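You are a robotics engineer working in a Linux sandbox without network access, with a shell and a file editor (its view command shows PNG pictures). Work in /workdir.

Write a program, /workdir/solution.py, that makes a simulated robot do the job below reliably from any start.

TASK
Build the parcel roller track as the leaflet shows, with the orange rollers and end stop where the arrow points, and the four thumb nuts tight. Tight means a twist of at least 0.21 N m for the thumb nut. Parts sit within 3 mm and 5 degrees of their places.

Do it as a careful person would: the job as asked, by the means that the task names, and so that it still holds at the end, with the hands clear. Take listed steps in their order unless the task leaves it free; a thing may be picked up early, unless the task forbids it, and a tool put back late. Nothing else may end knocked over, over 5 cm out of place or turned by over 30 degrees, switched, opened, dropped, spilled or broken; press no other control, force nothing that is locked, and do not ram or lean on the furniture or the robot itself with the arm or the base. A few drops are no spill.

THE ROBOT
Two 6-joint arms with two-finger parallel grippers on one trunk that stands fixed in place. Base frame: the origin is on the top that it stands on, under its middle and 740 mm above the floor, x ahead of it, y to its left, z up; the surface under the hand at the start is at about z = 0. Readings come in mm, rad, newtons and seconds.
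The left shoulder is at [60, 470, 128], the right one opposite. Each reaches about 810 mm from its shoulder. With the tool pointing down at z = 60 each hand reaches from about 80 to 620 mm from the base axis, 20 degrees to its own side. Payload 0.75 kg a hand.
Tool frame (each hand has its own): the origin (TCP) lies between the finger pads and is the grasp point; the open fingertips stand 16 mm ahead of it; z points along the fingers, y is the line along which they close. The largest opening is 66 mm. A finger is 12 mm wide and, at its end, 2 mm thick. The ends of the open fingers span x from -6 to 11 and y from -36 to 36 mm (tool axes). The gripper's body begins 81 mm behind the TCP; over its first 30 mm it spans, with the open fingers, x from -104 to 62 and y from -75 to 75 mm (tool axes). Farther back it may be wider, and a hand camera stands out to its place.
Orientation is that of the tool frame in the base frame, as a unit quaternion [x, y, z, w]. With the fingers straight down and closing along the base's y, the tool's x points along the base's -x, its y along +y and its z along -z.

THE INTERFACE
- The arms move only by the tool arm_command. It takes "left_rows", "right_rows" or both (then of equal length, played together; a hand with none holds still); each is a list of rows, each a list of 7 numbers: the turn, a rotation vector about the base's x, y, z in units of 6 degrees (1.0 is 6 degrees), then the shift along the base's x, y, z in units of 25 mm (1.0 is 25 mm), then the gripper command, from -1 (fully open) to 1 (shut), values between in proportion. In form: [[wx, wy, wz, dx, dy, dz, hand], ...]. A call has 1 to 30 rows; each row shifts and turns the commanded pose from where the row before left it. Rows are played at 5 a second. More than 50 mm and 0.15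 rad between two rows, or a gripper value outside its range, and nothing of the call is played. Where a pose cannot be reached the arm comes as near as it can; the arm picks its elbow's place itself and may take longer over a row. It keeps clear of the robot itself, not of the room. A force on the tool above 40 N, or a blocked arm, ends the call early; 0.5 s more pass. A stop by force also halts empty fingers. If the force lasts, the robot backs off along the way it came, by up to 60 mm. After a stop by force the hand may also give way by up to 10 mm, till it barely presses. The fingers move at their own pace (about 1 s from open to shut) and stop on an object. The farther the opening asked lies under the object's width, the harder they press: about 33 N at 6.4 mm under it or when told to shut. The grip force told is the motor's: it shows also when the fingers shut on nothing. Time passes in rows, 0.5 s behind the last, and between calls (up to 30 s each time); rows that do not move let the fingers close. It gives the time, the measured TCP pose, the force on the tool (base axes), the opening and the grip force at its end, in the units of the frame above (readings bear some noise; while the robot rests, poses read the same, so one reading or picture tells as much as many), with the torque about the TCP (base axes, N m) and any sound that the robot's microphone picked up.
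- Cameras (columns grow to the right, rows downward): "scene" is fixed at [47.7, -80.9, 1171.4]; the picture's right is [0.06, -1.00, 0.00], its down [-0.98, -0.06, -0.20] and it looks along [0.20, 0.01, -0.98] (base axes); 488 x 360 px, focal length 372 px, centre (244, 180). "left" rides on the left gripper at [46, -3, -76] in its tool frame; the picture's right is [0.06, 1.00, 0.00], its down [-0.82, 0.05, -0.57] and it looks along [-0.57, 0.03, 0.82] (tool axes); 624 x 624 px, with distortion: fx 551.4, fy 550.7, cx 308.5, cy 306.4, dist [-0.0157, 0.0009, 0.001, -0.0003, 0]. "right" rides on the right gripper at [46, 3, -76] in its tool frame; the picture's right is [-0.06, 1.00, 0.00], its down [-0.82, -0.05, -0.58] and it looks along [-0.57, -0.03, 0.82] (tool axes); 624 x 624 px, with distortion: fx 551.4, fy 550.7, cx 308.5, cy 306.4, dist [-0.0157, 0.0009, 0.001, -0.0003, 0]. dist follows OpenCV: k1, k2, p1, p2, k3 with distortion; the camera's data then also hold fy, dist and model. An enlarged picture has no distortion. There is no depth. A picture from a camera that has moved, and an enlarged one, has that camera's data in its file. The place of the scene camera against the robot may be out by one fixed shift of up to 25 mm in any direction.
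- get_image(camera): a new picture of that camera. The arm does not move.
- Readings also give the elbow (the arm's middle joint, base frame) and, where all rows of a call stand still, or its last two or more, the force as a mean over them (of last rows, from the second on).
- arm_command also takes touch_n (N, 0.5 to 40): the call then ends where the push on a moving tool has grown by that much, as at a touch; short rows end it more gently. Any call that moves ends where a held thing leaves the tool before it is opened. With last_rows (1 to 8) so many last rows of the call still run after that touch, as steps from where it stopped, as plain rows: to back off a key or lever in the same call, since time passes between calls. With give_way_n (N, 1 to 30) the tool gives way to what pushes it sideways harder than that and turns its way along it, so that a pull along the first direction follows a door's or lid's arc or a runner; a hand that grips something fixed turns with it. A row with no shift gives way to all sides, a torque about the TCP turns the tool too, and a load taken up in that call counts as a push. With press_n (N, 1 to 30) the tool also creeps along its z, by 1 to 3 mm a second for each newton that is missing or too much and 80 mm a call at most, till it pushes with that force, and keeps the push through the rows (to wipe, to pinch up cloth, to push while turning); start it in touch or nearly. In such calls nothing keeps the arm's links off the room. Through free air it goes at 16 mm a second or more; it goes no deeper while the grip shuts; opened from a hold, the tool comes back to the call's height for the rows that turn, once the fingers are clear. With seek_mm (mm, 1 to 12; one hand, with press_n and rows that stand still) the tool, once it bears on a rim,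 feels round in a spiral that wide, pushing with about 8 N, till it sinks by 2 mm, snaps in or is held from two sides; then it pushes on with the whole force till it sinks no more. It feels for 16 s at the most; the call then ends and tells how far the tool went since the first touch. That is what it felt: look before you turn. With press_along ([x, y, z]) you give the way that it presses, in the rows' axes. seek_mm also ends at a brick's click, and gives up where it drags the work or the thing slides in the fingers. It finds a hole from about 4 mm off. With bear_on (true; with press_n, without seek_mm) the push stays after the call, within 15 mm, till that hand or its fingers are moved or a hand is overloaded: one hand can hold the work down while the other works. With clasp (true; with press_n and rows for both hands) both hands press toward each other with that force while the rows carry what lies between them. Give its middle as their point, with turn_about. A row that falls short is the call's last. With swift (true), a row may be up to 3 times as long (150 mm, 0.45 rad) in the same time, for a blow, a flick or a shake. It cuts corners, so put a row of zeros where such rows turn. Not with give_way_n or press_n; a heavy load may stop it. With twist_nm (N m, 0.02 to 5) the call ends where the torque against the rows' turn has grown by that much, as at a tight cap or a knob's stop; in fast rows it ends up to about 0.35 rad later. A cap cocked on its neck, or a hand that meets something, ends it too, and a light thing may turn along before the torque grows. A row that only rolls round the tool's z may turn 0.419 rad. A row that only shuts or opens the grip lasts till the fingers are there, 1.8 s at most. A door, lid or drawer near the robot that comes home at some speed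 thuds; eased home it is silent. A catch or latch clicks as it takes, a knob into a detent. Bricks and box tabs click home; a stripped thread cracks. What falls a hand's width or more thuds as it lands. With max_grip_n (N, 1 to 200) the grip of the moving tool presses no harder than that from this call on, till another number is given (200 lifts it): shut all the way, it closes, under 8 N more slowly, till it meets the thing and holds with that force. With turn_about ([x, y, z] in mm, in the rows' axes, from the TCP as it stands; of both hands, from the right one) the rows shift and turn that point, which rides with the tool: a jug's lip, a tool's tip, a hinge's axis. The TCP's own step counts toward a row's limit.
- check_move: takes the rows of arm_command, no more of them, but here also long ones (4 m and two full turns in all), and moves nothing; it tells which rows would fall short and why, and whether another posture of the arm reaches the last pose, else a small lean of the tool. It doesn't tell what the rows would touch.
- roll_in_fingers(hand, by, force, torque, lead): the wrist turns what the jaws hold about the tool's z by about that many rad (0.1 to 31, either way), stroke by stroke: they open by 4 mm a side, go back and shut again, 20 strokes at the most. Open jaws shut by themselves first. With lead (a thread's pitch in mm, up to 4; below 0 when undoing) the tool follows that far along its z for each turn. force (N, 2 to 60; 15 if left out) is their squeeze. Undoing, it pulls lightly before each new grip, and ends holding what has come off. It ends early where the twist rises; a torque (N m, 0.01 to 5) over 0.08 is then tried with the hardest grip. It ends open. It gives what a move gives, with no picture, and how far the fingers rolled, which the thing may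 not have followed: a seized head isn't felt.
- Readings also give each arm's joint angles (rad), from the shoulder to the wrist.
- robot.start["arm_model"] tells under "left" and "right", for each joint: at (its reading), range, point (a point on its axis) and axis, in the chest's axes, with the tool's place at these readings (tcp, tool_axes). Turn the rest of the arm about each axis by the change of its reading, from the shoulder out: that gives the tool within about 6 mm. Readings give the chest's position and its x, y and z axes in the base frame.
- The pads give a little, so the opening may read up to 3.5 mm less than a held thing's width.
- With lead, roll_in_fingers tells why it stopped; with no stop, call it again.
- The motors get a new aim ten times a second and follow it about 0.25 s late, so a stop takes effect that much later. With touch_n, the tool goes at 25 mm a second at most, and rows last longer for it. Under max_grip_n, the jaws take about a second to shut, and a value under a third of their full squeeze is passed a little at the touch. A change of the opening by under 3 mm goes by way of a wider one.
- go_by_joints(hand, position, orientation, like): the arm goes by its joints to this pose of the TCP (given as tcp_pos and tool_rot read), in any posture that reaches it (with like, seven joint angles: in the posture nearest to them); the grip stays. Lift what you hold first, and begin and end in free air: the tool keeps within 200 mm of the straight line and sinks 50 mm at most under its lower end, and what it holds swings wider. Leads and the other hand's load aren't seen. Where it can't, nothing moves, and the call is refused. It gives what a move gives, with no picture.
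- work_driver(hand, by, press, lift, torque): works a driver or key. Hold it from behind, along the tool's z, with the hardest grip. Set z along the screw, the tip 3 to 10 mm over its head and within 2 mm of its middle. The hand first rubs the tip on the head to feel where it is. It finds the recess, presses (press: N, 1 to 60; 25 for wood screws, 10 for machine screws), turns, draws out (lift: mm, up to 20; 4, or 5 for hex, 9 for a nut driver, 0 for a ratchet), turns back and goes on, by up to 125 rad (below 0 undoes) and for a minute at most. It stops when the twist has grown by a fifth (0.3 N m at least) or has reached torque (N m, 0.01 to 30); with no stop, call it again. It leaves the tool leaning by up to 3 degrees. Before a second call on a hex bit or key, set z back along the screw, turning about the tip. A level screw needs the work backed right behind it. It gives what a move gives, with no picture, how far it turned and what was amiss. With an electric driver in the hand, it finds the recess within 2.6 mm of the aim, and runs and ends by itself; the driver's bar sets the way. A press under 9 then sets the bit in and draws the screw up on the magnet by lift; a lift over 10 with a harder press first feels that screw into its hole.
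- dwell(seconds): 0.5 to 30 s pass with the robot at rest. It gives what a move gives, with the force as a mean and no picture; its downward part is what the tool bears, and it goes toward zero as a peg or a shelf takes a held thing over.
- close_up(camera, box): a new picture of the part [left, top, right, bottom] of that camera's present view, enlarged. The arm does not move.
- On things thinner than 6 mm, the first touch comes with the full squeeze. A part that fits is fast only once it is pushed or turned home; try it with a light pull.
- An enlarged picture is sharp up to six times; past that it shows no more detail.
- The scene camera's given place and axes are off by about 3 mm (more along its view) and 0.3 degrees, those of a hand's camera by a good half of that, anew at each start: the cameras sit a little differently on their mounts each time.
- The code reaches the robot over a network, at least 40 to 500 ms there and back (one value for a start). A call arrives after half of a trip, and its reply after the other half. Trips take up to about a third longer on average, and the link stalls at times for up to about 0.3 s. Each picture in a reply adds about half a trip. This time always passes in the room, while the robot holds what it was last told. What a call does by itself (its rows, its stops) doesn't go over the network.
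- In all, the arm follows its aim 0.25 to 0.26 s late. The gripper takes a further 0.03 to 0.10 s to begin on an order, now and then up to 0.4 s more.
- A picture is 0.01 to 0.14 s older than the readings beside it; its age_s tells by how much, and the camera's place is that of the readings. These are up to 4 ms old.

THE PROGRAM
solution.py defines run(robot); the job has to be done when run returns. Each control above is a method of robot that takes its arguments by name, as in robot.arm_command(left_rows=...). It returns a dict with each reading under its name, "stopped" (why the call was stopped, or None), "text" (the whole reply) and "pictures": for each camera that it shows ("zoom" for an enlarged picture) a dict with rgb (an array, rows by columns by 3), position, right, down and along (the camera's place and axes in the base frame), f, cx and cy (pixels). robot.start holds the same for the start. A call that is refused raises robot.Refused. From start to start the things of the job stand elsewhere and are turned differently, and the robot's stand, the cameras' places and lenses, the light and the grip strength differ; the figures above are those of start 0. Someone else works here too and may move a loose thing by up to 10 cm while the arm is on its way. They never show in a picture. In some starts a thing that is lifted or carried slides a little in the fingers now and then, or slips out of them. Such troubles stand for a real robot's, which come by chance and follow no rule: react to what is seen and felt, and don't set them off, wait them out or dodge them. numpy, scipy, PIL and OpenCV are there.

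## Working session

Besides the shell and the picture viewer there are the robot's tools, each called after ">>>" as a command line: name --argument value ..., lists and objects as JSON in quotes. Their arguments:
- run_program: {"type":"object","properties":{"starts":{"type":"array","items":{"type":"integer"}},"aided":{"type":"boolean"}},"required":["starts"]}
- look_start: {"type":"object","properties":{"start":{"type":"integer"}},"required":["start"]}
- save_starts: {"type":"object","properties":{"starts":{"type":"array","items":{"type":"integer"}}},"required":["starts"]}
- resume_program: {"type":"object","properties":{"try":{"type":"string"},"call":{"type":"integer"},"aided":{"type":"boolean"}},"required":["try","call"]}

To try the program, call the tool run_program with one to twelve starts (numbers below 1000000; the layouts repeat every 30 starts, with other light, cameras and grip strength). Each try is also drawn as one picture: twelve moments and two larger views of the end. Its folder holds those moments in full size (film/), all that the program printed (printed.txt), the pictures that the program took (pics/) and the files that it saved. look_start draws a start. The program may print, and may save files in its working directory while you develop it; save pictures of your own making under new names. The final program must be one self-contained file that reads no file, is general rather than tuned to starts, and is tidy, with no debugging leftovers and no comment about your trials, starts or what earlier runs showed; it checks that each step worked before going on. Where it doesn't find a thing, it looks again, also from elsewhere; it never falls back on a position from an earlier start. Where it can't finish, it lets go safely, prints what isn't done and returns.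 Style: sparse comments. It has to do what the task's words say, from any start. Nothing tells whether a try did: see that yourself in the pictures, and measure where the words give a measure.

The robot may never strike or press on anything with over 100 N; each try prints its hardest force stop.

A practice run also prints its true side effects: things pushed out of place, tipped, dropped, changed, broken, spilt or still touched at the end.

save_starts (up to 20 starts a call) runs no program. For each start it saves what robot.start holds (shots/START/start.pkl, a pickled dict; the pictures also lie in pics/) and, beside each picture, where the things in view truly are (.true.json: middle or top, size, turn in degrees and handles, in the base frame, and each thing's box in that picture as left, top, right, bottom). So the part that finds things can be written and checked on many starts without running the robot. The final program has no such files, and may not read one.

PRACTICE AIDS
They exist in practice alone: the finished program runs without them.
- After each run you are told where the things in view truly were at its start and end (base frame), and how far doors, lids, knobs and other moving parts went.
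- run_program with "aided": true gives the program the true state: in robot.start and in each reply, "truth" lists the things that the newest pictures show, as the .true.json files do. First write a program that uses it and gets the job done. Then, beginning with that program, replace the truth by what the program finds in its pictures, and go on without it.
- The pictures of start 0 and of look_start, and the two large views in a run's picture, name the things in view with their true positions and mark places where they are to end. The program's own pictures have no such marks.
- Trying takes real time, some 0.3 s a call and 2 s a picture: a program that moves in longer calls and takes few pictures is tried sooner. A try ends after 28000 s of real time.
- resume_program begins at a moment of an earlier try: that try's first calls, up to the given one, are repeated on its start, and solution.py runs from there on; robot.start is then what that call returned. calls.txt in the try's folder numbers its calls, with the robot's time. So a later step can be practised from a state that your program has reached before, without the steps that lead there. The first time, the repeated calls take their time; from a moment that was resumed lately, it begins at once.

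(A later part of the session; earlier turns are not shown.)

```bash
cd /workdir && cat src/e_world.py src/f_find.py
```

```text
# ---------------------------------------------------------------- what is known

FACES = turn('z', DEG * np.array([0, 10, -10]))
# Guesses at how a part has slid in the fingers: the slide, how far to look round it, and how much better it has to fit.
SLIDES = [(np.eye(4), .3, 0), (np.eye(4), 1.5, .03)] + [
    (shift(x, 0, z) @ turn('y', p), amount, handicap)
    for xs, zs, ps, amount, handicap in [((0, 2, -2), (0,), (0, .016, -.016, .035, -.035), .6, .06),
                                         ((0, 7, -7), (0, 5), (0, .06, -.06, .14, -.14, .24, -.24), 2.5, .14)]
    for p in ps for z in zs for x in xs]


def doubt(across, height, tilt, yaw):
    return np.array([across, across, height, tilt, tilt, yaw], float)


def agreement(J, ends, matched):
    """The share of edge points that match: along the part, across it or at its ends, whichever is worst."""
    w = unit(J[:, :3])[:, [0, 1, 0]] ** 2
    w[:, 2] *= ends
    return ((matched @ w + 3 * matched.mean()) / (w.sum(0) + 3)).min()


def key_points(kind):
    """The points of a part that have to meet the studs or the notches."""
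    x = {'rail': STUD_X, 'bar': STUD_X, 'stop': STUD_Y, 'steel': STUD_Y, 'orange': STUD_Y}.get(kind, 0)
    return np.array([[-x, 0, 0], [x, 0, 0], [0, 0, 15 * (kind not in ROLLERS)]], float)


class Part:
    """A part, with its pose in its holder's frame: the table's (None), the bed's or a hand's."""

    def __init__(self, kind, index):
        self.kind, self.shape, self.index = kind, SHAPES[kind], index
        self.T, self.holder, self.lost = np.eye(4), None, True
        self.goal, self.seat, self.origin, self.rack, self.racked, self.found = None, None, None, None, False, False

    def off_seat(self):
        X = key_points(self.kind)
        return norm(apply(self.T, X) - apply(self.seat, X)).max()


class World:
    """A Kalman filter over the errors of arms and cameras and the poses of all parts, fed with edges in pictures."""

    def __init__(self, start):
        self.arms = {name: Arm(name, start) for name in ('left', 'right')}
        for i, arm in enumerate(self.arms.values()):
            arm.index = 6 + 30 * i + np.arange(30)
        self.scene = np.zeros(6)
        kinds = [kind for kind, count in COUNT.items() for _ in range(count)]
        self.parts = [Part(kind, 66 + 6 * i + np.arange(6)) for i, kind in enumerate(kinds)]
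        self.bed, self.whites, self.leaflets, self.ruled_out = self.parts[0], {}, [], []
        self.forget()

    def forget(self):
        """Keeps the estimates, but doubts them as much as at first."""
        self.P = np.diag(np.r_[doubt(15, 15, .006, .006), ARM_DOUBT, ARM_DOUBT, np.zeros(6 * len(self.parts))] ** 2)
        for p in self.known():
            self.lay(p, p.T)

    def of(self, *kinds):
        return [p for p in self.parts if p.kind in kinds]

    def refit(self, views):
        """Fits the same pictures anew, now that the errors are known well enough for the filter to be linear."""
        self.forget()
        prior = np.diag(self.P).copy()
        x = np.concatenate([self.scene] + [np.r_[a.x[:REST.start], np.zeros(6)] for a in self.arms.values()])
        for view in views:
            self.advance(view)
            self.observe(view, limit=3)
        self.nudge(self.P[:, :len(x)] @ (-x / np.maximum(prior[:len(x)], 1e-12)))

    def lose(self, part):
        """Notes that a part is not where it was thought to be."""
        self.ruled_out.append((part.kind, self.where(part)[:2, 3]))
        part.lost = True

    def other(self, arm):
        return self.arms['right' if arm.name == 'left' else 'left']

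    def put(self, part, T, holder, sigma):
        """Sets a part's pose in the base frame afresh."""
        part.holder, part.lost, part.racked = holder, False, False
        part.T = inv(self.frame(holder)[0]) @ T
        self.P[part.index] = self.P[:, part.index] = 0
        self.blur(part, sigma)

    def blur(self, part, sigma, axes=None):
        """Adds doubt to a part's pose, along the axes of the base or of another thing."""
        R = self.where(axes)[:3, :3].T @ self.where(part)[:3, :3]
        A = block_diag(R.T, R.T) * sigma
        if part.kind in ROLLERS + ('spacer',):
            A[3 if part.kind in ROLLERS else 5] = 0
        self.P[np.ix_(part.index, part.index)] += A @ A.T

    def loosen(self, part, amount):
        """A held part may have slid along the pads, and turned on them."""
        self.blur(part, amount * np.array([1, .15, 1, .004, .015, .03 if part.kind == 'nut' else .004]), part.holder)

    def built(self):
        return [p for p in self.parts if p is self.bed or p.goal is not None]

    def jostle(self):
        """The bed may have slid a little, and the parts on it within their play."""
        self.blur(self.bed, doubt(.7, 0, 0, .003))
        for p in self.parts:
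            if p.goal is not None and p.kind != 'nut':
                play = 1. if p.kind in ROLLERS else .6
                self.put(p, self.where(self.bed) @ p.seat, self.bed, doubt(play, .3, .3 / p.shape.size, play / p.shape.size))

    def frame(self, thing, postures=None):
        """A thing's pose, and how it moves with the filter's state."""
        G = np.zeros((6, len(self.P)))
        if thing is None:
            return np.eye(4), G
        if isinstance(thing, Part):
            T, G = self.frame(thing.holder, postures)
            T = T @ thing.T
            G[:, thing.index] = adjoint(T)
            return T, G
        a = postures[thing.name] if postures else thing.a
        F = thing.true_frames(a)
        J, i = thing.twists(F), thing.index
        G[:, i[ZERO]], G[:, i[SAG]] = J, J * thing.loads(a)
        G[:, i[BASE]], G[:, i[REST]] = adjoint(pose(thing.shoulder)), adjoint(F[-1])
        return F[-1], G

    def where(self, thing, postures=None):
        if isinstance(thing, Part):
            return self.where(thing.holder, postures) @ thing.T
        return np.eye(4) if thing is None else thing.tool(postures[thing.name] if postures else None)

    def camera(self, view):
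        if view.camera == 'scene':
            G = np.zeros((6, len(self.P)))
            G[:, :6] = adjoint(view.given)
            return view.given @ exp6(self.scene), G
        arm = self.arms[view.camera]
        T, G = self.frame(arm, view.postures)
        T = T @ arm.mount @ exp6(arm.x[MOUNT])
        G[:, arm.index[MOUNT]] = adjoint(T)
        return T, G

    def fixtures(self):
        for p in self.parts:
            if p.racked:
                p.rack = flat(*p.T[:2, 3], 0, yaw_of(p.T))
        return [(RACK, p.rack) for p in self.parts if p.rack is not None] + [(MAST, np.eye(4))]

    def bodies(self, parts, postures=None):
        arms = [b for name, arm in self.arms.items() for b in arm.bodies(postures[name] if postures else None)]
        return [(p.shape, self.where(p, postures)) for p in parts] + self.fixtures() + arms

    def known(self):
        return [p for p in self.parts if not p.lost]

    def accept(self, view):
        """Notes the arms' postures for a new picture, and balances its colours."""
        if view.camera in self.arms:
            arm = self.arms[view.camera]
            a = arm.angles(view.given @ inv(arm.mount))
            arm.a = arm.a + wrap(a - arm.a)
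        view.postures = {name: arm.a for name, arm in self.arms.items()}
        self.advance(view)
        self.whites[view.camera] = view.balance(self.camera(view)[0], self.bodies(self.known()), self.whites.get(view.camera))
        return view

    def advance(self, view):
        """What the arm model leaves unexplained changes as the arm moves."""
        for name, arm in self.arms.items():
            i, keep = arm.index[REST], np.exp(-norm(view.postures[name] - arm.last_seen) / .5 - .02)
            arm.x[REST] *= keep
            self.P[i] *= keep
            self.P[:, i] *= keep
            self.P[i, i] += (1 - keep ** 2) * ARM_DOUBT[REST] ** 2
            arm.last_seen = view.postures[name]

    def save(self):
        return self.P.copy(), self.scene.copy(), [a.x.copy() for a in self.arms.values()], [p.T for p in self.parts]

    def restore(self, saved):
        self.P, self.scene = saved[0].copy(), saved[1].copy()
        for arm, x in zip(self.arms.values(), saved[2]):
            arm.x = x.copy()
        for part, T in zip(self.parts, saved[3]):
            part.T = T

    def nudge(self, dx):
        self.scene += dx[:6]
        for arm in self.arms.values():
            arm.x += dx[arm.index]
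        for part in self.parts:
            part.T = part.T @ exp6(dx[part.index])

    def rate(self, views, part):
        """The share of a part's edges that fit these pictures, and how many there are."""
        n, share = np.array([self.observe(view, [part], learn=False).get(part, (0, 0)) for view in views]).T
        return np.sqrt(n) @ share / max(np.sqrt(n).sum(), 1), n.sum()

    def acquire(self, views, part, place, nudges, least):
        """Fits a part from several first guesses, made by place(nudge), and keeps the best one if it fits well enough."""
        before, state = self.save(), (part.holder, part.lost, part.racked)
        best = least, None
        for nudge in nudges:
            place(nudge)
            for view in views:
                self.observe(view, [part])
            share, n = self.rate(views, part)
            if share > best[0] and n >= 20:
                best = share, self.save()
            self.restore(before)
            if share > .8 and best[1]:
                break
        if best[1]:
            self.restore(best[1])
        else:
            part.holder, part.lost, part.racked = state
        return bool(best[1])

    def acquire_lying(self, view, part, T, least=.66):
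        steps = (0, 0), (8, 0), (-8, 0), (0, 7), (0, -7), (18, 0), (-18, 0), (8, 7), (8, -7), (-8, 7), (-8, -7), (34, 0), (-34, 0)
        nudges = {'nut': FACES, 'spacer': FACES[:1]}.get(part.kind, [shift(*d) for d in steps])
        T = flat(*T[:3, 3], yaw_of(T))
        return self.acquire([view], part, lambda D: self.lay(part, T @ D), nudges, least)

    def track(self, views, part):
        """Fits a held part, trying first small slides, then large ones; gives the share of its edges that fit."""
        before = self.save()
        best, fitted = .3, before
        for D, amount, handicap in SLIDES:
            if best > .76 - 1.5 * handicap:
                break
            part.T = D @ part.T
            self.loosen(part, amount)
            if part.kind == 'nut':
                self.turn_faces(views[-1], part)
            for view in views:
                self.observe(view, [part])
            share, n = self.rate(views, part)
            share -= handicap * (.8 + 80 / max(n, 1))
            if share > best and n >= 20:
                best, fitted = share, self.save()
            self.restore(before)
        self.restore(fitted)
        return self.rate(views, part)[0]

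    def turn_faces(self, view, nut):
        """Turns a nut until its twelve faces fit the picture best."""
        T, shares = nut.T, []
        self.blur(nut, doubt(0, 0, 0, .08))
        for D in FACES:
            nut.T = T @ D
            shares.append(self.observe(view, [nut], learn=False).get(nut, (0, 0))[1])
        nut.T = T @ FACES[np.argmax(shares)]

    def lay(self, part, T):
        racked = part.kind in ROLLERS and T[2, 3] > 17
        height = RACK_HEIGHT if racked else 10 * (part.kind in ROLLERS)
        self.put(part, flat(*T[:2, 3], height, yaw_of(T)), None, doubt(40, .3 if racked else .05, .04 / part.shape.size, .1))
        part.racked = racked

    def aim(self, view, reach=90):
        """Turns a hand camera that is still far off until the parts lie about where it shows them."""
        Tc, G = self.camera(view)
        parts = self.known()
        bodies = self.bodies(parts, view.postures)
        S = view.samples(Tc, bodies, range(len(parts)), 10)
        if len(S['u']) < 60:
            return
        rolls = DEG * np.arange(-6, 6.1, 2)
        sets = [dict(S, u=view.c + (S['u'] - view.c) @ turn('z', r)[:2, :2]) for r in rolls]
        sets = [{name: a[view.within(s['u'])] for name, a in s.items()} for s in sets]
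        _, i, d = view.best_shift(sets, reach)
        # The shift tells where the middle of the parts lies in the picture, the roll how they are turned.
        centre = view.rays(S['u'].mean(0)[None])[0]
        z = S['z'].mean()
        seen = self.frame(parts[np.bincount(S['body']).argmax()], view.postures)[1]
        D = inv(adjoint(Tc)) @ (seen - G)
        H = np.array([[1 / z, 0, -centre[0] / z, 0, 1, 0], [0, 1 / z, -centre[1] / z, -1, 0, 0], [0, 0, 0, 0, 0, 1]]) @ D
        gain = self.P @ H.T @ inv(H @ self.P @ H.T + np.diag([.008, .008, .025]) ** 2)
        self.nudge(gain @ np.r_[d / view.f, -rolls[i]])

    def observe(self, view, only=None, limit=6., learn=True):
        """Fits the parts to a picture. Gives for each part how many edge points should show and the share that do."""
        parts = self.known()
        Tc, Gc = self.camera(view)
        bodies = self.bodies(parts, view.postures)
        S = view.samples(Tc, bodies, [i for i, p in enumerate(parts) if only is None or p in only])
        counts = np.bincount(S['body'], minlength=len(parts))
        used = np.flatnonzero(counts >= 6)
        if not len(used):
            return {}
        S = {name: a[counts[S['body']] >= 6] for name, a in S.items()}
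        rows = [np.flatnonzero(S['body'] == i) for i in used]
        Z = [inv(Tc) @ bodies[i][1] for i in used]
        pad = np.eye(7, 6)
        D = np.vstack([pad @ inv(adjoint(bodies[i][1])) @ (self.frame(parts[i], view.postures)[1] - Gc) for i in used])
        shake = np.vstack([pad @ inv(adjoint(z)) for z in Z]) * doubt(.1, .1, .0003, .0003)
        scale = view.f[0] / S['z']
        # Each part has seven unknowns: its pose, and by how much glare and blur make it look wider.
        slack = np.concatenate([(.05 + .2 / scale[k].mean()) * np.r_[doubt(1, 1, *[1 / parts[i].shape.size] * 2), 1.3]
                                for i, k in zip(used, rows)])
        C = D @ self.P @ D.T + shake @ shake.T + np.diag(slack ** 2)
        fine = np.maximum(.6, np.array([p.shape.rough for p in parts])[S['body']] * scale)
        ends = (abs(S['X'][:, 0]) > 135) & (S['inner'] != GREY) & (S['inner'] != STEEL)
        y, u, J = np.zeros(len(C)), S['u'].copy(), np.zeros((len(scale), 7))
        J[:, 6] = scale * (S['inner'] != S['outer']) * (S['inner'] != HOLE)
        body, valid = np.searchsorted(used, S['body']), np.ones(len(used))
        for stage in range(7):
            spread = np.zeros(len(u))
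            for b, k in enumerate(rows):
                own = slice(7 * b, 7 * b + 7)
                M = Z[b] @ exp6(y[own][:6])
                Xc = apply(M, S['X'][k])
                u[k] = view.pixels(Xc) + S['n'][k] * J[k, 6:] * y[own][6]
                g = S['n'][k] * view.f / Xc[:, 2:]
                g = np.c_[g, -(g * Xc[:, :2]).sum(1) / Xc[:, 2]] @ M[:3, :3]
                J[k, :6] = np.c_[g, np.cross(S['X'][k], g)]
                spread[k] = np.sqrt(((J[k] @ C[own, own]) * J[k]).sum(1))
            if stage == 0:
                reach = np.clip(3 * spread + 2, 0, np.minimum(limit * scale + 2, 36))
                tracked = np.array([np.median(spread[k] / scale[k]) < 2 for k in rows])
            else:
                reach = .6 * reach
            final = (reach < 5 * fine).all() or stage == 6
            reach = np.maximum(reach, 4 * fine)
            offset, fit = view.match(S, u, reach)
            step = np.zeros(len(C))
            for tight in .6, .4, .25, .18, .18, .18:
                r = offset - (J * step.reshape(-1, 7)[body]).sum(1)
                matched = (fit > 0) & (abs(r) < 1.5 * fine)
                if final and tight < .2:
                    share = np.array([agreement(J[k], ends[k], matched[k]) for k in rows])
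                    valid = (share > .4) | tracked & np.array([matched[k].mean() > .5 for k in rows])
                w = valid[body] * fit / (1 + (r / (tight * reach)) ** 2) ** 2 * .25 / fine ** 2
                A = block_diag(*[(J[k].T * w[k]) @ J[k] for k in rows])
                pull = np.concatenate([(J[k].T * w[k]) @ offset[k] for k in rows]) + A @ y
                keep = inv(np.eye(len(C)) + A @ C)
                step = C @ keep @ pull - y
            y += step
            if final:
                break
        if learn:
            PD = self.P @ D.T
            self.nudge(PD @ keep @ pull)
            self.P -= PD @ keep @ A @ PD.T
            self.P = (self.P + self.P.T) / 2
        view.fit = S, u, r, fit
        return {parts[i]: (len(k), s) for i, k, s in zip(used, rows, share)}


# ---------------------------------------------------------------- finding parts

AREA = (20, 690), (-560, 660)
CELL = 1.5


def mean_share(result):
    return sum(n * s for n, s in result.values()) / (sum(n for n, _ in result.values()) + 30)


def ringed(name, x, y, gap, weight=1.):
    """A patch of a map that counts for a part, with a border that counts against it."""
    return [(name, -x, x, -y, y, weight),
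            (name, -x, x, y + gap, y + gap + 5, -.35 * weight), (name, -x, x, -y - gap - 5, -y - gap, -.35 * weight),
            (name, x + gap, x + gap + 5, -y, y, -.15 * weight), (name, -x - gap - 5, -x - gap, -y, y, -.15 * weight)]


def mirrored(name, x0, x1, y0, y1, weight):
    return [(name, x0, x1, y0, y1, weight / 2), (name, -x1, -x0, -y1, -y0, weight / 2)]


# For each kind: the turns to try, in degrees, and the patches (map, x from, x to, y from, y to, weight) that make its score.
TEMPLATES = {
    'bed': (range(0, 360, 4), [('red', -105, 50, -7, 7, .5), ('red', 55, 80, -16, 16, .3), ('red', 80, 104, -4, 4, .2),
                               ('red', -105, 45, 15, 30, -.5), ('red', -105, 45, -30, -15, -.5)]),
    'rail': (range(0, 180, 2), ringed('blue', 153, 6, 7)),
    'bar': (range(0, 180, 2), ringed('yellow', 153, 5, 6)),
    'stop': (range(0, 180, 5), mirrored('red', 34, 72, -6, 6, .7) + [('black', -26, 26, -9, 9, .3), ('red', -24, 24, -6, 6, -.7)]
             + mirrored('red', 34, 72, 13, 19, -.5)),
    'orange': (range(0, 180, 5), ringed('orange', 44, 7, 10)),
    'steel': (range(0, 180, 5), ringed('shiny', 44, 8, 10) + mirrored('cap', 45, 51, -6, 6, .6)),
    'nut': ([0], ringed('brass', 10, 10, 7)),
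    'spacer': ([0], ringed('dark', 6, 6, 7, 1.2)),
}
# A map's material, and two heights at which a part's footprint shows that material from any side.
FOOTPRINTS = {'red': (RED, 10, 10), 'blue': (BLUE, 4, 22), 'yellow': (YELLOW, 4, 15), 'black': (BLACK, 10, 22),
              'orange': (ORANGE, 22, 22), 'brass': (BRASS, 4, 15), 'dark': (BLACK, 4, 10), 'wood': (WOOD, 4, 4)}


class Plan:
    """A picture as maps of materials, seen from above."""

    def __init__(self, view, Tc, area=AREA):
        self.xs, self.ys = (np.arange(lo, hi, CELL) for lo, hi in area)
        self.view, self.Tc, self.layers, self.maps = view, Tc, {}, {}

    def layer(self, z):
        if z not in self.layers:
            image, covered = self.view.from_above(self.Tc, self.xs, self.ys, z)
            self.layers[z] = traits(image), covered
        return self.layers[z]

    def material(self, m, z):
        seen, covered = self.layer(z)
        return likeness(seen, m, (.07, .07, .06)) * covered

    def map(self, name):
        if name in FOOTPRINTS and name not in self.maps:
            m, low, high = FOOTPRINTS[name]
            self.maps[name] = np.minimum(self.material(m, low), self.material(m, high))
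        elif name not in self.maps:
            (red, blue, level), covered = self.layer(22)
            plain = np.exp(-(np.maximum(red, 0) / .16) ** 2 - (np.minimum(blue, 0) / .2) ** 2) * (red > -.3) * covered
            window = np.ones((7, 7), np.uint8)
            high, low = cv2.dilate(level, window), cv2.erode(level, window)
            self.maps['shiny'] = plain * np.clip(((high - low) / (high + .1) - .1) / .2, 0, 1) * (level > .25)
            self.maps['cap'] = np.clip((cv2.morphologyEx(level, cv2.MORPH_CLOSE, window) / (level + .1) - 1), 0, 1) * covered
        return np.float32(self.maps[name])

    def at(self, name, X):
        i, j = (np.clip(((v - axis[0]) / CELL).round().astype(int), 0, len(axis) - 1) for v, axis in zip(X.T, (self.xs, self.ys)))
        return self.map(name)[i, j]

    def proposals(self, kind, least=.3, most=14):
        """Likely poses on the table, the best first."""
        turns, patches = TEMPLATES[kind]
        seeds = np.argwhere(cv2.blur(self.map('black' if kind == 'stop' else patches[0][0]), (7, 7)) > .3)
        seeds = seeds[seeds.sum(1) % 2 == 0] if len(seeds) > 8000 else seeds
        if not len(seeds):
            return []
        best, angle = np.zeros(len(seeds)), np.zeros(len(seeds))
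        for degrees in turns:
            R = turn('z', degrees * DEG)[:2, :2]
            p = seeds @ R
            reach = np.array([max(abs(v) for q in patches for v in q[i:i + 2]) for i in (1, 3)]) / CELL + 3
            origin = np.floor(p.min(0) - reach)
            size = (p.max(0) + reach - origin).astype(int) + 1
            M = np.c_[R[::-1, ::-1], (R @ origin)[::-1]]
            i, j = (p - origin).round().astype(int).T
            sums, score = {}, 0
            for name, *box, weight in patches:
                if name not in sums:
                    sums[name] = cv2.integral(cv2.warpAffine(self.map(name), M, tuple(size[::-1]),
                                                             flags=cv2.WARP_INVERSE_MAP), sdepth=cv2.CV_32F)
                x0, x1, y0, y1 = np.round(np.array(box) / CELL).astype(int) + [0, 1, 0, 1]
                s = sums[name]
                score += weight * (s[i + x1, j + y1] - s[i + x0, j + y1] - s[i + x1, j + y0] + s[i + x0, j + y0]) / (x1 - x0) / (y1 - y0)
            angle[score > best] = degrees * DEG
            best = np.maximum(best, score)
        X, found = np.c_[self.xs[seeds[:, 0]], self.ys[seeds[:, 1]]], []
        while best.max() > least and len(found) < most:
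            k = best.argmax()
            found.append((flat(*X[k], 0, angle[k]), best[k]))
            d = abs((X - X[k]) @ found[-1][0][:2, :2])
            best[(d < [.25 * SHAPES[kind].size + 9, 13]).all(1)] = 0
        return found


def discover(world, view, area=AREA, kinds=COUNT):
    """Looks in a picture for the parts that are missing; gives those that it finds."""
    plan, found = Plan(view, world.camera(view)[0], area), []
    beside = [[x, y, 0] for x in range(-40, 41, 10) for y in (-20, -17, 17, 20)]
    for kind in kinds:
        missing = [p for p in world.of(kind) if p.lost]
        for T, score in plan.proposals(kind) if missing else ():
            racked = kind in ROLLERS and plan.at('wood', apply(T, beside)[:, :2]).mean() > .3
            T = T @ shift(z=RACK_HEIGHT if racked else 10 * (kind in ROLLERS))
            skin = apply(T, SHAPES[kind].skin)
            inside = [apply(inv(world.where(p)), skin) for p in world.known()]
            if any(((X > p.shape.lo - 3) & (X < p.shape.hi + 3)).all(1).mean() > .1 for X, p in zip(inside, world.known())):
                continue
            if score < .5 or any(k == kind and norm(X - T[:2, 3]) < 10 for k, X in world.ruled_out):
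                continue
            part = min(missing, key=lambda p: norm(p.T[:2, 3] - T[:2, 3]))
            if not world.acquire_lying(view, part, T):
                if score < .8 or kind in ROLLERS + ROUND and not racked:
                    continue
                world.lay(part, T)
            part.found = True
            found.append(part)
            missing.remove(part)
            if not missing:
                break
    return found


def coverage(world, view, spot):
    """How much of the table round a spot a picture shows."""
    X, Tc = spot + [[x, y, 0] for x in range(-80, 81, 40) for y in range(-80, 81, 40)], world.camera(view)[0]
    hidden = cast(Tc[:3, 3], X - Tc[:3, 3], world.bodies([]))[2] >= 0
    return (view.within(view.pixels(apply(inv(Tc), X))) & ~hidden).mean()


def find_bed(world, view):
    """Finds the bed again, with all that is built on it, after it has been shifted."""
    bed, parts, T = world.bed, world.known(), world.bed.T
    Tc, yaws, sets = world.camera(view)[0], DEG * np.arange(-30, 31, 2.5), []
    for yaw in yaws:
        bed.T = T @ turn('z', yaw)
        sets.append(view.samples(Tc, world.bodies(parts), [parts.index(p) for p in world.built()], 10))
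    _, i, d = view.best_shift(sets, 130 * view.f[0] / Tc[2, 3])
    middle = T[:3, 3] + [0, 0, 25]
    ray = view.rays(view.pixels(apply(inv(Tc), middle))[None] + d)[0] @ Tc[:3, :3].T
    world.lay(bed, flat(*Tc[:3, 3] + ray * (middle[2] - Tc[2, 3]) / ray[2], yaw_of(T) + yaws[i]))
    for _ in range(2):
        result = world.observe(view, world.built())
    return mean_share(result) > .5


def find_leaflets(world, view):
    """The leaflet's foot is the first long line behind the bed. Those of the jobs next door stand in line with it."""
    racks = [T[1, 3] for shape, T in world.fixtures() if shape is RACK] + [world.bed.T[1, 3] + y for y in (-350, 350)]
    middle = (min(racks) + max(racks)) / 2
    xs = np.arange(apply(world.bed.T, world.bed.shape.skin)[:, 0].max() + 35, AREA[0][1])
    level = cv2.GaussianBlur(view.from_above(world.camera(view)[0], xs, middle + np.arange(-190., 190), 0)[0].mean(2), (0, 0), .6)
    line = np.median(abs(level[2:] - level[:-2]), 1)
    X = np.vstack([apply(p.T, p.shape.skin) for p in world.known()])
    line[xs[1:-1] < X[abs(X[:, 1] - middle) < 190, 0].max()] = 0
    world.leaflets = [shift(xs[np.argmax(line > .5 * line.max())] - 2, middle + y) @ turn('y', .58) for y in (-790, 0, 790)]
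```

View /workdir/runs/030_start18/film.png

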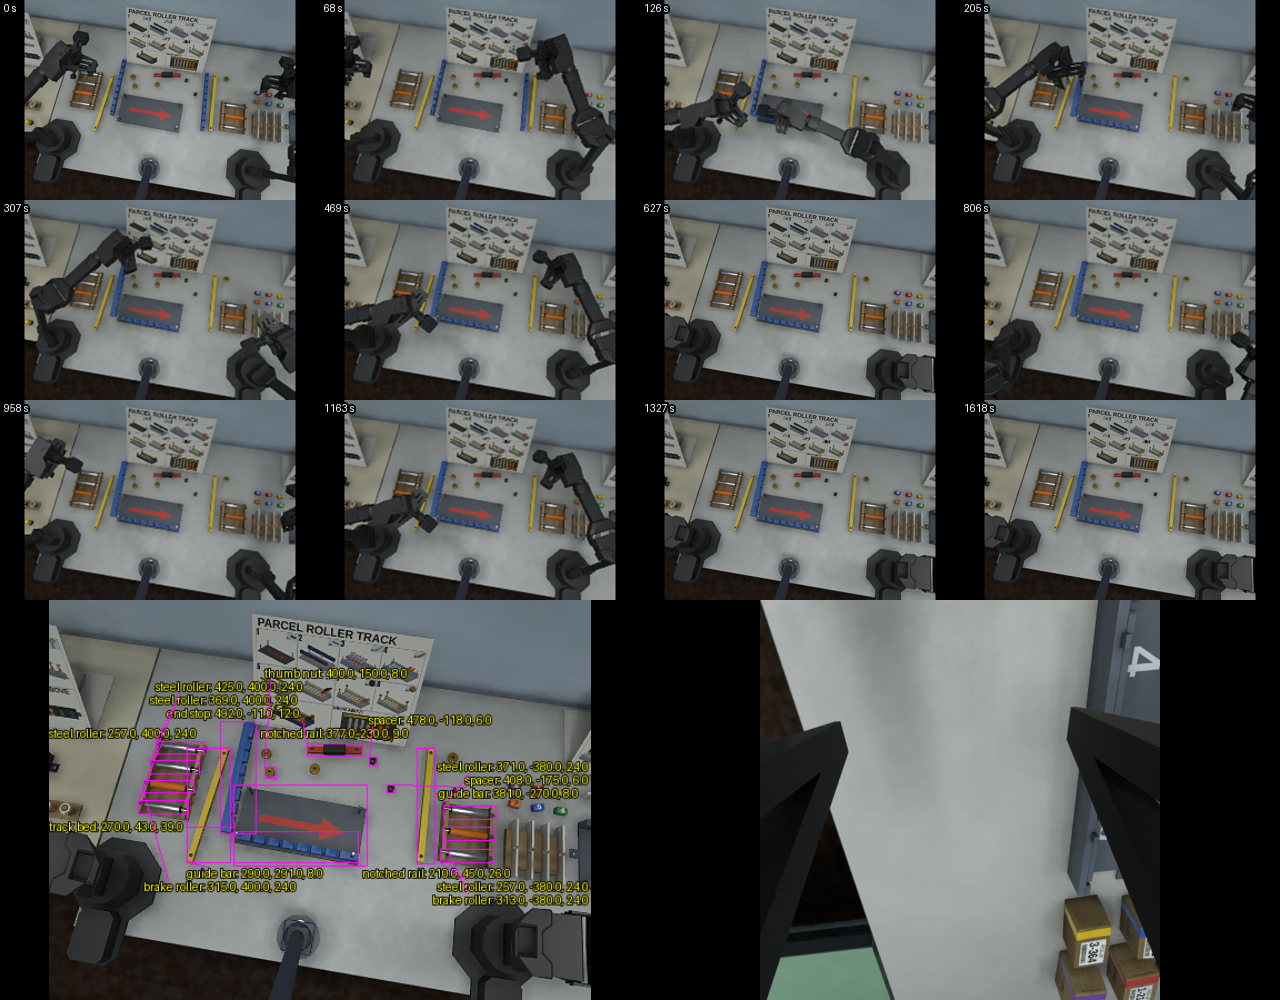

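View /workdir/runs/030_start19/film.png

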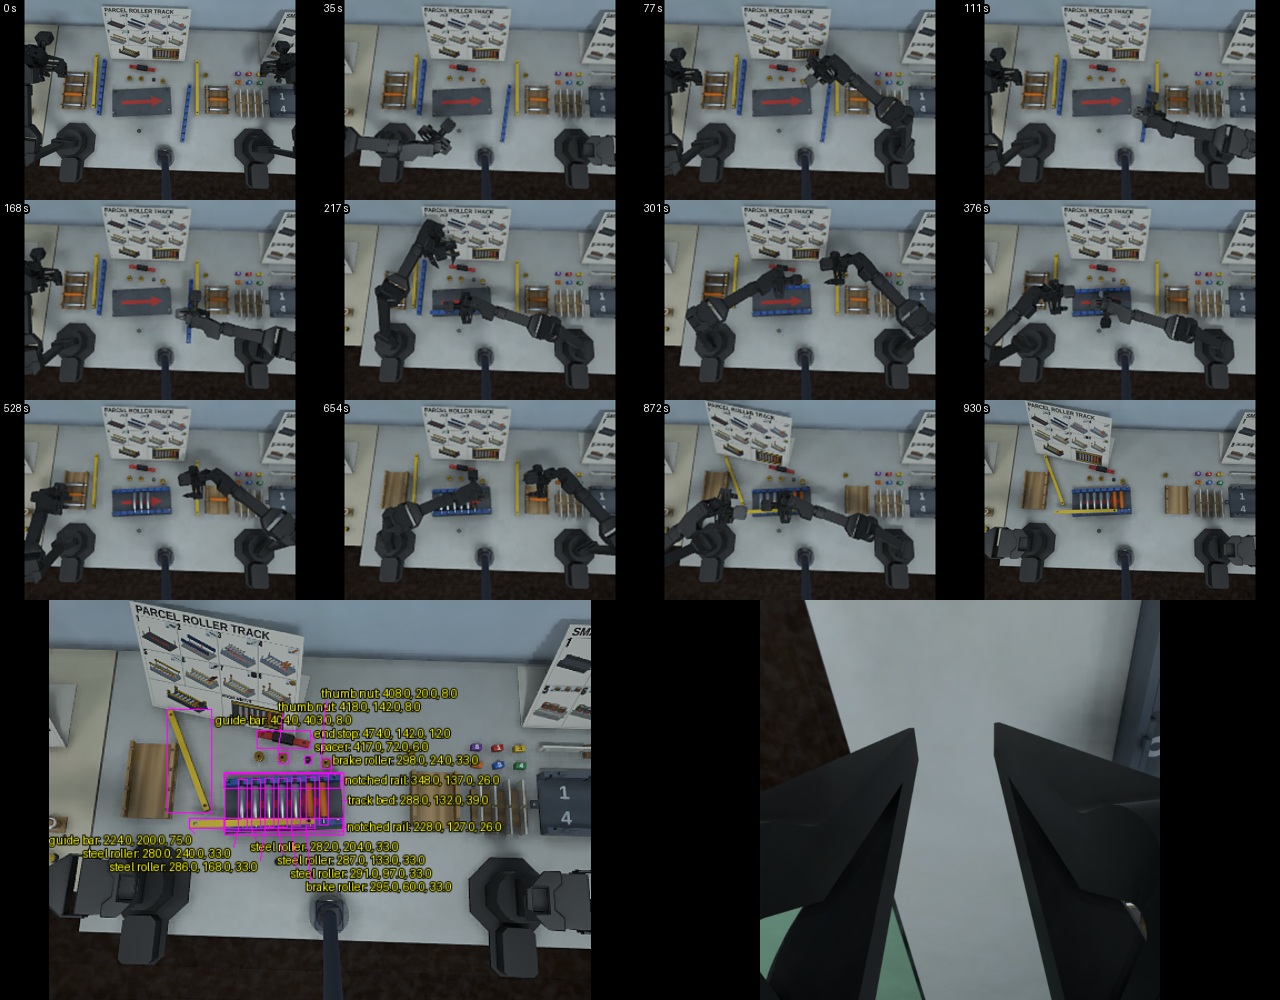

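```bash
cd /workdir && cat dev/hook.py
```

```text
# ---- development wrapper
import pickle, sys, time, traceback
np.set_printoptions(precision=2, suppress=True, linewidth=220)
import builtins, resource
def print(*a, **k):
    t = ' '.join(map(str, a))
    if JOB is None or __name__ == '__main__': return builtins.print(t)
    with open('log.txt', 'a') as f: f.write(t + '\n')
    if t.startswith(('END', 'Traceback', 'Not', 'Done', 'Giving')): builtins.print(t[-300:])
class Proxy:
    def __init__(s, robot, n=0): s.r, s.n, s.start, s.t = robot, n, robot.start, 0; s.Refused = robot.Refused
    def __getattr__(s, name):
        f = getattr(s.r, name)
        def g(**kw):
            r = f(**kw); s.n += 1; s.t = r.get('time', s.t); s.last = r
            if r.get('stopped') or name not in ('arm_command', 'get_image', 'close_up'): print('   [%d] %s stopped=%s | %s' % (s.n, name, str(r.get('stopped')).split(';')[0], r['text'][:400].replace('\n', ' ; ') if name != 'arm_command' else ''))
            return r
        return g
def _draw(v):
    im = np.ascontiguousarray(v.rgb[:, :, ::-1]).copy()
    if hasattr(v, 'fit'):
        S, U, r, fit = v.fit
        for u, a, b in zip(U, r, fit): cv2.circle(im, tuple(np.round(u * 16).astype(int)), 12, (0, 0, 255) if b == 0 else (0, 255, 0) if abs(a) < 1.2 else (255, 0, 255), -1, cv2.LINE_AA, 4)
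    return im
JOB = None; LOG = []
def _wrap(cls, name, after=None, before=None):
    f = getattr(cls, name)
    def g(s, *a, **k):
        if before: before(s, *a, **k)
        r = f(s, *a, **k)
        if after: after(s, r, *a, **k)
        return r
    setattr(cls, name, g)
def _follow(s, r, views, part):
    for v in views: _obs(s.world, s.world.observe(v, learn=False), v)
def _obs(s, r, view, only=None, limit=6., learn=True):
    if only is None and learn and JOB is not None:
        n = getattr(view, 'n', 0); cv2.imwrite('v%04d_%s.jpg' % (n, view.camera[0]), _draw(view))
        if JOB.move: JOB.last_move = JOB.move
        mv = getattr(JOB, 'last_move', None); part = mv.part if mv else None
        txt = ''
        if part in r:
            txt = '%s %d:%.2f' % (part.kind, *r[part])
            if isinstance(part.holder, Arm):
                D = inv(adjoint(s.where(part))) @ (s.frame(part)[1] - s.frame(s.bed)[1]); C = D @ s.P @ D.T
                txt += ' slid%s sd%s' % (log6(mv.grasp @ part.T) * [1, 1, 1, 57.3, 57.3, 57.3], np.sqrt(np.diag(C)) * [1, 1, 1, 57.3, 57.3, 57.3])
            elif part.holder is s.bed: txt += ' off%s' % (log6(inv(mv.end) @ part.T) * [1, 1, 1, 57.3, 57.3, 57.3])
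        print('   v%d %s sh%.2f bed(%.1f %.1f %.2f) %s low:%s' % (n, view.camera[0], mean_share(r), *s.bed.T[:2, 3], yaw_of(s.bed.T) / DEG, txt, ' '.join('%s%.2f' % (p.kind[:3], q) for p, (m, q) in r.items() if q < .5 and m > 20)))
def _shot(s, v, *a): v.n = s.robot.n
def _glide(s, r, arm, T, speed=0, **k):
    e = log6(inv(T) @ arm.tool()); R = T[:3, :3]
    if VERBOSE: print('      g%d z%.1f e%s r%s f%s' % (s.robot.n, T[2, 3], R @ e[:3], R @ e[3:] * 57.3, arm.force.round(0)))
def _play(s, r, arm, path, touching=False): LOG.append((s.robot.n, s.robot.t, arm.name, path[-1], arm.a, arm.angles(arm.drive.command), np.r_[arm.drive.offset, arm.drive.scale], arm.force))
def _read(s, r, reply): s.force = np.array(reply[s.name + '_force'])
_wrap(Arm, 'read', _read)
def _keep(s, tag):
    robot = s.robot; s.robot = None
    try: pickle.dump((s, robot.n), open('state_%04d_%s.pkl' % (robot.n, tag), 'wb'))
    except Exception as e: print('no state', e)
    s.robot = robot
def _step(s, kind): _keep(s, kind); print('== %s call %d t %.0f lost %s' % (kind, s.robot.n, s.robot.t, [p.kind for p in s.world.parts if p.lost]))
def _pick(s, m): print('  pick %s %s at %s cost %.1f tilt %.0f -> %s' % (m.part.kind, m.arm.name, m.part.T[:2, 3].round(), m.cost, np.arccos(-(m.end @ m.grasp)[2, 2]) / DEG, m.end[:3, 3].round() if m.goal is not None else ('relay', m.end[:2, 3])))
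_wrap(World, 'observe', _obs); _wrap(Job, 'follow', _follow); _wrap(Rig, 'stir', lambda s, r, arm, T, radius: (print('   stir', radius), _glide(s, r, arm, T))); _wrap(Rig, 'shoot', _shot); _wrap(Rig, 'overview', _shot); _wrap(Rig, 'glide', _glide); _wrap(Rig, 'play', _play)
_wrap(Job, 'step', before=_step); _wrap(Job, 'pick', before=_pick); _wrap(Job, 'start_thread', after=lambda s, r, arm: print('   thread', r, 'z %.1f' % s.world.where(arm.held)[2, 3], arm.force))
_wrap(Job, 'tighten', after=lambda s, r, arm, room: print('   tighten', r, 'twist %.2f room %.1f h %.1f' % (arm.twist, room, s.move.part.T[2, 3])))
import types
_m = sys.modules.get(__name__)
if __name__ != '__main__':
    _m = types.ModuleType('sol'); sys.modules['sol'] = _m
    for _k, _v in list(globals().items()):
        if isinstance(_v, type) and _v.__module__ == __name__: _v.__module__ = 'sol'; setattr(_m, _k, _v)
def load(path):
    class U(pickle.Unpickler):
        def find_class(s, mod, name): return globals()[name] if name in ('Job', 'World', 'Arm', 'Part', 'Shape', 'View', 'Move', 'Drive') else super().find_class(mod, name)
    job, n = U(open(path, 'rb')).load()
    job.__dict__.setdefault('bed_astray', False); job.world.__dict__.setdefault('ruled_out', [])
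    for p in job.world.parts:
        p.shape = SHAPES[p.kind]
        p.__dict__.setdefault('origin', None)
        if p.goal is not None: p.goal = min(GOALS[p.kind], key=lambda g: abs(g - p.goal).sum())
    if job.move and job.move.goal is not None: job.move.goal = min(GOALS[job.move.part.kind], key=lambda g: abs(g - job.move.goal).sum())
    return job, n
_run, _Job = run, Job.__init__
def _init(s, robot):
    global JOB
    _Job(s, robot); JOB = s
Job.__init__ = _init
def run(robot):
    global JOB
    t0 = time.process_time()
    try:
        if RESUME:
            JOB, n = load(RESUME); JOB.robot = Proxy(robot, n)
            EXPERIMENT(JOB)
        else:
            _run(Proxy(robot))
    except BaseException:
        print('Traceback', traceback.format_exc()[-1200:])
    print('END call', JOB.robot.n, 't', JOB.robot.t, 'cpu %.0f' % (time.process_time() - t0), 'MB', resource.getrusage(0).ru_maxrss // 1000); _keep(JOB, 'end'); pickle.dump(LOG, open('moves.pkl', 'wb'))
def _snap(s, view, only=None, limit=6., learn=True):
    if (only is None or len(only) > 1) and learn and JOB is not None and __name__ != '__main__' and not getattr(view, 'snapped', 0):
        view.snapped = 1; os.makedirs('snap', exist_ok=True); mv = JOB.move or getattr(JOB, 'last_move', None)
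        d = {k: v for k, v in view.__dict__.items() if k not in ('rgb', 'image', 'fit')}
        ref = lambda h: None if h is None else h.name if isinstance(h, Arm) else 'bed'
        pickle.dump(dict(view=d, jpg=cv2.imencode('.jpg', view.rgb, [1, 97, cv2.IMWRITE_JPEG_SAMPLING_FACTOR, cv2.IMWRITE_JPEG_SAMPLING_FACTOR_444])[1], white=s.whites[view.camera], P=s.P.astype(np.float32), scene=s.scene,
            arms=[(a.x, a.a, a.width) for a in s.arms.values()], parts=[(p.T, ref(p.holder), p.lost, p.racked, p.rack, p.goal, p.seat, p.found) for p in s.parts],
            part=s.parts.index(mv.part) if mv else None, grasp=mv.grasp if mv else None), open('snap/%04d.pkl' % getattr(view, 'n', 0), 'wb'))
_wrap(World, 'observe', before=_snap)
_wrap(World, 'acquire', after=lambda s, r, views, part, *a: JOB is not None and print('   acquire', part.kind, r, s.where(part)[:3, 3].round()))
def snap(world, path):
    d = pickle.load(open(path, 'rb')); v = View.__new__(View); v.__dict__.update(d['view']); v.rgb = cv2.imdecode(d['jpg'], 1); v.image = (v.rgb / d['white']).astype(np.float32)
    world.P, world.scene = d['P'].astype(float), d['scene']
    for a, q in zip(world.arms.values(), d['arms']): a.x, a.a, a.width = q
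    for p, q in zip(world.parts, d['parts']):
        p.T, h, p.lost, p.racked, p.rack, p.goal, p.seat, p.found = q; p.holder = world.bed if h == 'bed' else world.arms.get(h); p.shape = SHAPES[p.kind]
    return v, None if d['part'] is None else world.parts[d['part']], d['grasp']
```

```bash
cd /workdir && sed -n 350,412p runs/030_start19/log.txt | cut -c1-260; tail -60 runs/030_start19/calls.txt | cut -c1-200 | head -5; ls runs/030_start19/film
```

```text
      g426 z116.4 e[-1.29 -0.01  0.08] r[-0.16 -0.02  0.24] f[ 3. 10. -1.]
      g428 z109.4 e[-0.44 -0.05 -1.14] r[-0.02 -0.02  0.  ] f[-0. -3.  0.]
   v429 l sh0.67 bed(283.7 132.4 -84.79) bar 115:0.12 slid[-0.35  0.13 -0.34  0.14  0.22 -1.04] sd[1.86 0.26 0.83 0.48 0.34 0.11] low:rai0.32 bar0.12 sto0.04
   v430 r sh0.68 bed(283.7 132.4 -84.79) bar 128:0.66 slid[-0.35  0.13 -0.34  0.14  0.22 -1.04] sd[1.86 0.26 0.83 0.48 0.34 0.11] low:
      g431 z108.5 e[-1.5   0.08  0.75] r[-0.04  0.03  0.13] f[ 1.  3. -3.]
      g432 z108.5 e[ 0.31 -0.25 -1.27] r[ 0.05 -0.06  0.07] f[-1. -0.  0.]
   v433 l sh0.69 bed(283.7 132.4 -84.78) bar 122:0.12 slid[-0.23  0.13 -0.4   0.15  0.2  -0.91] sd[1.75 0.22 0.66 0.48 0.31 0.09] low:bar0.12 sto0.04
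   v434 r sh0.69 bed(283.7 132.4 -84.78) bar 126:0.66 slid[-0.23  0.13 -0.4   0.15  0.2  -0.91] sd[1.75 0.22 0.66 0.48 0.31 0.09] low:
      g435 z106.1 e[-0.08 -0.32 -1.47] r[-0.13  0.26  0.14] f[ 2.  7. -0.]
      g436 z103.1 e[ 0.   -0.13  0.66] r[0.01 0.22 0.07] f[ 3.  9. -0.]
      g437 z93.6 e[ 1.68  0.37 -0.29] r[ 0.34 -0.23 -0.06] f[-2. -4.  2.]
   v438 l sh0.68 bed(283.6 132.3 -84.78) bar 113:0.13 slid[-0.39  0.15 -0.21  0.15 -2.16 -0.24] sd[2.27 0.25 0.84 0.58 0.37 0.11] low:rai0.00 bar0.13 sto0.03
   v439 r sh0.64 bed(283.6 132.3 -84.78) bar 127:0.65 slid[-0.39  0.15 -0.21  0.15 -2.16 -0.24] sd[2.27 0.25 0.84 0.58 0.37 0.11] low:
      g440 z118.6 e[ 0.6  -0.64  0.61] r[-0.13 -0.14 -0.04] f[-2. -6. -2.]
      g441 z109.5 e[ 0.98 -0.59 -1.36] r[-0.15 -0.07  0.12] f[-2. -8. -2.]
   v442 l sh0.69 bed(283.7 132.4 -84.77) bar 117:0.13 slid[-0.33  0.19 -0.07  0.14 -2.34 -0.24] sd[2.23 0.26 0.68 0.56 0.29 0.1 ] low:bar0.13 sto0.03
   v443 r sh0.68 bed(283.7 132.4 -84.77) bar 127:0.65 slid[-0.33  0.19 -0.07  0.14 -2.34 -0.24] sd[2.23 0.26 0.68 0.56 0.29 0.1 ] low:
      g444 z105.8 e[-0.57 -0.34 -0.7 ] r[-0.21  0.12 -0.15] f[ 2. 11.  0.]
      g445 z102.8 e[-0.58  0.13  0.92] r[-0.04  0.08  0.  ] f[ 2.  9. -0.]
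      g446 z102.8 e[-0.48  0.55  1.04] r[ 0.13 -0.08  0.4 ] f[ 4. 10.  0.]
      g447 z102.8 e[ 0.19 -0.23 -3.  ] r[-0.04 -0.15  0.13] f[3. 9. 0.]
      g448 z102.8 e[-0.49  0.01 -0.14] r[-0.03  0.1  -0.03] f[-3. -7. -2.]
      g449 z93.3 e[0.31 1.11 4.39] r[ 0.55 -0.26 -0.01] f[ 2. 10.  1.]
   v450 l sh0.67 bed(283.7 132.4 -84.75) bar 113:0.13 slid[-0.08  0.17 -0.04  0.14 -2.54 -0.17] sd[2.13 0.25 0.61 0.56 0.29 0.1 ] low:bar0.13 sto0.00
   v451 r sh0.63 bed(283.7 132.4 -84.75) bar 129:0.65 slid[-0.08  0.17 -0.04  0.14 -2.54 -0.17] sd[2.13 0.25 0.61 0.56 0.29 0.1 ] low:
      g452 z113.8 e[ 1.63 -0.05 -0.94] r[-0.06 -0.13 -0.02] f[-2. -7. -3.]
      g453 z109.3 e[-0.54 -0.3   4.6 ] r[0.   0.08 0.14] f[2. 7. 1.]
      g454 z109.3 e[ 0.32 -0.36  0.56] r[-0.07 -0.09  0.  ] f[-1. -2. -1.]
   v455 l sh0.67 bed(283.7 132.4 -84.75) bar 118:0.13 slid[ 0.07  0.16 -0.08  0.15 -2.68 -0.12] sd[2.09 0.25 0.58 0.55 0.26 0.1 ] low:bar0.13 sto0.01
   v456 r sh0.67 bed(283.7 132.4 -84.75) bar 129:0.65 slid[ 0.07  0.16 -0.08  0.15 -2.68 -0.12] sd[2.09 0.25 0.58 0.55 0.26 0.1 ] low:
      g457 z105.9 e[-0.69  0.23  5.58] r[ 0.34 -0.03  0.11] f[ 1.  2. -2.]
      g458 z105.9 e[ 0.03  0.17 -4.14] r[-0.19  0.15 -0.13] f[-0.  1.  1.]
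      g459 z105.9 e[ 0.86 -0.16  0.94] r[-0.02 -0.29 -0.06] f[ 0.  3. -2.]
      g460 z102.9 e[ 0.55 -1.06 -1.14] r[-0.18 -0.09 -0.2 ] f[3. 8. 0.]
      g461 z102.9 e[-0.9  -0.38 -1.62] r[-0.05  0.22  0.13] f[-1. -7. -2.]
      g462 z102.9 e[ 0.1   0.48 -1.26] r[-0.33  0.15 -0.2 ] f[-1. -4.  0.]
      g463 z102.9 e[-0.26  0.39 -1.99] r[-0.07  0.08  0.08] f[ 2.  4. -3.]
      g464 z102.9 e[-0.55 -1.15  0.77] r[-0.3  -0.01  0.22] f[ 1.  2. -3.]
      g465 z102.9 e[-0.59 -0.49 -2.07] r[-0.21  0.22 -0.14] f[-2. -4. -0.]
      g466 z102.9 e[-0.43  0.06  2.08] r[0.02 0.03 0.28] f[ 2.  6. -1.]
      g467 z93.4 e[0.06 1.03 5.12] r[ 0.47 -0.18  0.27] f[2. 8. 1.]
   v468 l sh0.67 bed(283.7 132.3 -84.75) bar 112:0.14 slid[ 0.24  0.16 -0.08  0.15 -2.82 -0.08] sd[1.98 0.22 0.56 0.54 0.26 0.09] low:bar0.14 sto0.01
   v469 r sh0.64 bed(283.7 132.3 -84.75) bar 129:0.64 slid[ 0.24  0.16 -0.08  0.15 -2.82 -0.08] sd[1.98 0.22 0.56 0.54 0.26 0.09] low:
Trying again: the right arm cannot reach
Trying again: the right arm cannot reach
Trying again: the right arm cannot reach
Trying again: the right arm cannot reach
Trying again: the right arm cannot reach
Trying again: the right arm cannot reach
Trying again: the right arm cannot reach
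Trying again: the right arm cannot reach
Trying again: the right arm cannot reach
Trying again: the right arm cannot reach
Giving up: the right arm cannot reach
While clearing away: the right arm cannot reach
   [470] arm_command stopped=stopped in row 18 (right hand): the force on the tool changed by as much as was asked | 
      g472 z91.1 e[ 0.18 -0.93 -0.71] r[-0.51 -0.02 -0.07] f[ 0.  0. -2.]
      g473 z104.4 e[-0.27 -1.3  -0.04] r[-0.37  0.13 -0.12] f[-2. -7. -2.]
      g474 z118.3 e[ 0.17 -1.41 -5.37] r[-0.84  0.07 -0.06] f[-1. -6. -1.]
While clearing away: the right arm cannot reach
   v478 l sh0.60 bed(283.5 132.1 -84.82)  low:rai0.13
Not done: notched rail, guide bar, guide bar, end stop, thumb nut, thumb nut, thumb nut, thumb nut, spacer, spacer
END call 480 t 930.0 cpu 177 MB 219
421 750.3 s get_image
422 757.1 s arm_command
423 758.8 s arm_command
424 763.2 s arm_command
425 764.3 s arm_command
00_0s.png
01_35s.png
02_77s.png
03_111s.png
04_168s.png
05_217s.png
06_301s.png
07_376s.png
08_528s.png
09_654s.png
10_872s.png
11_930s.png
```

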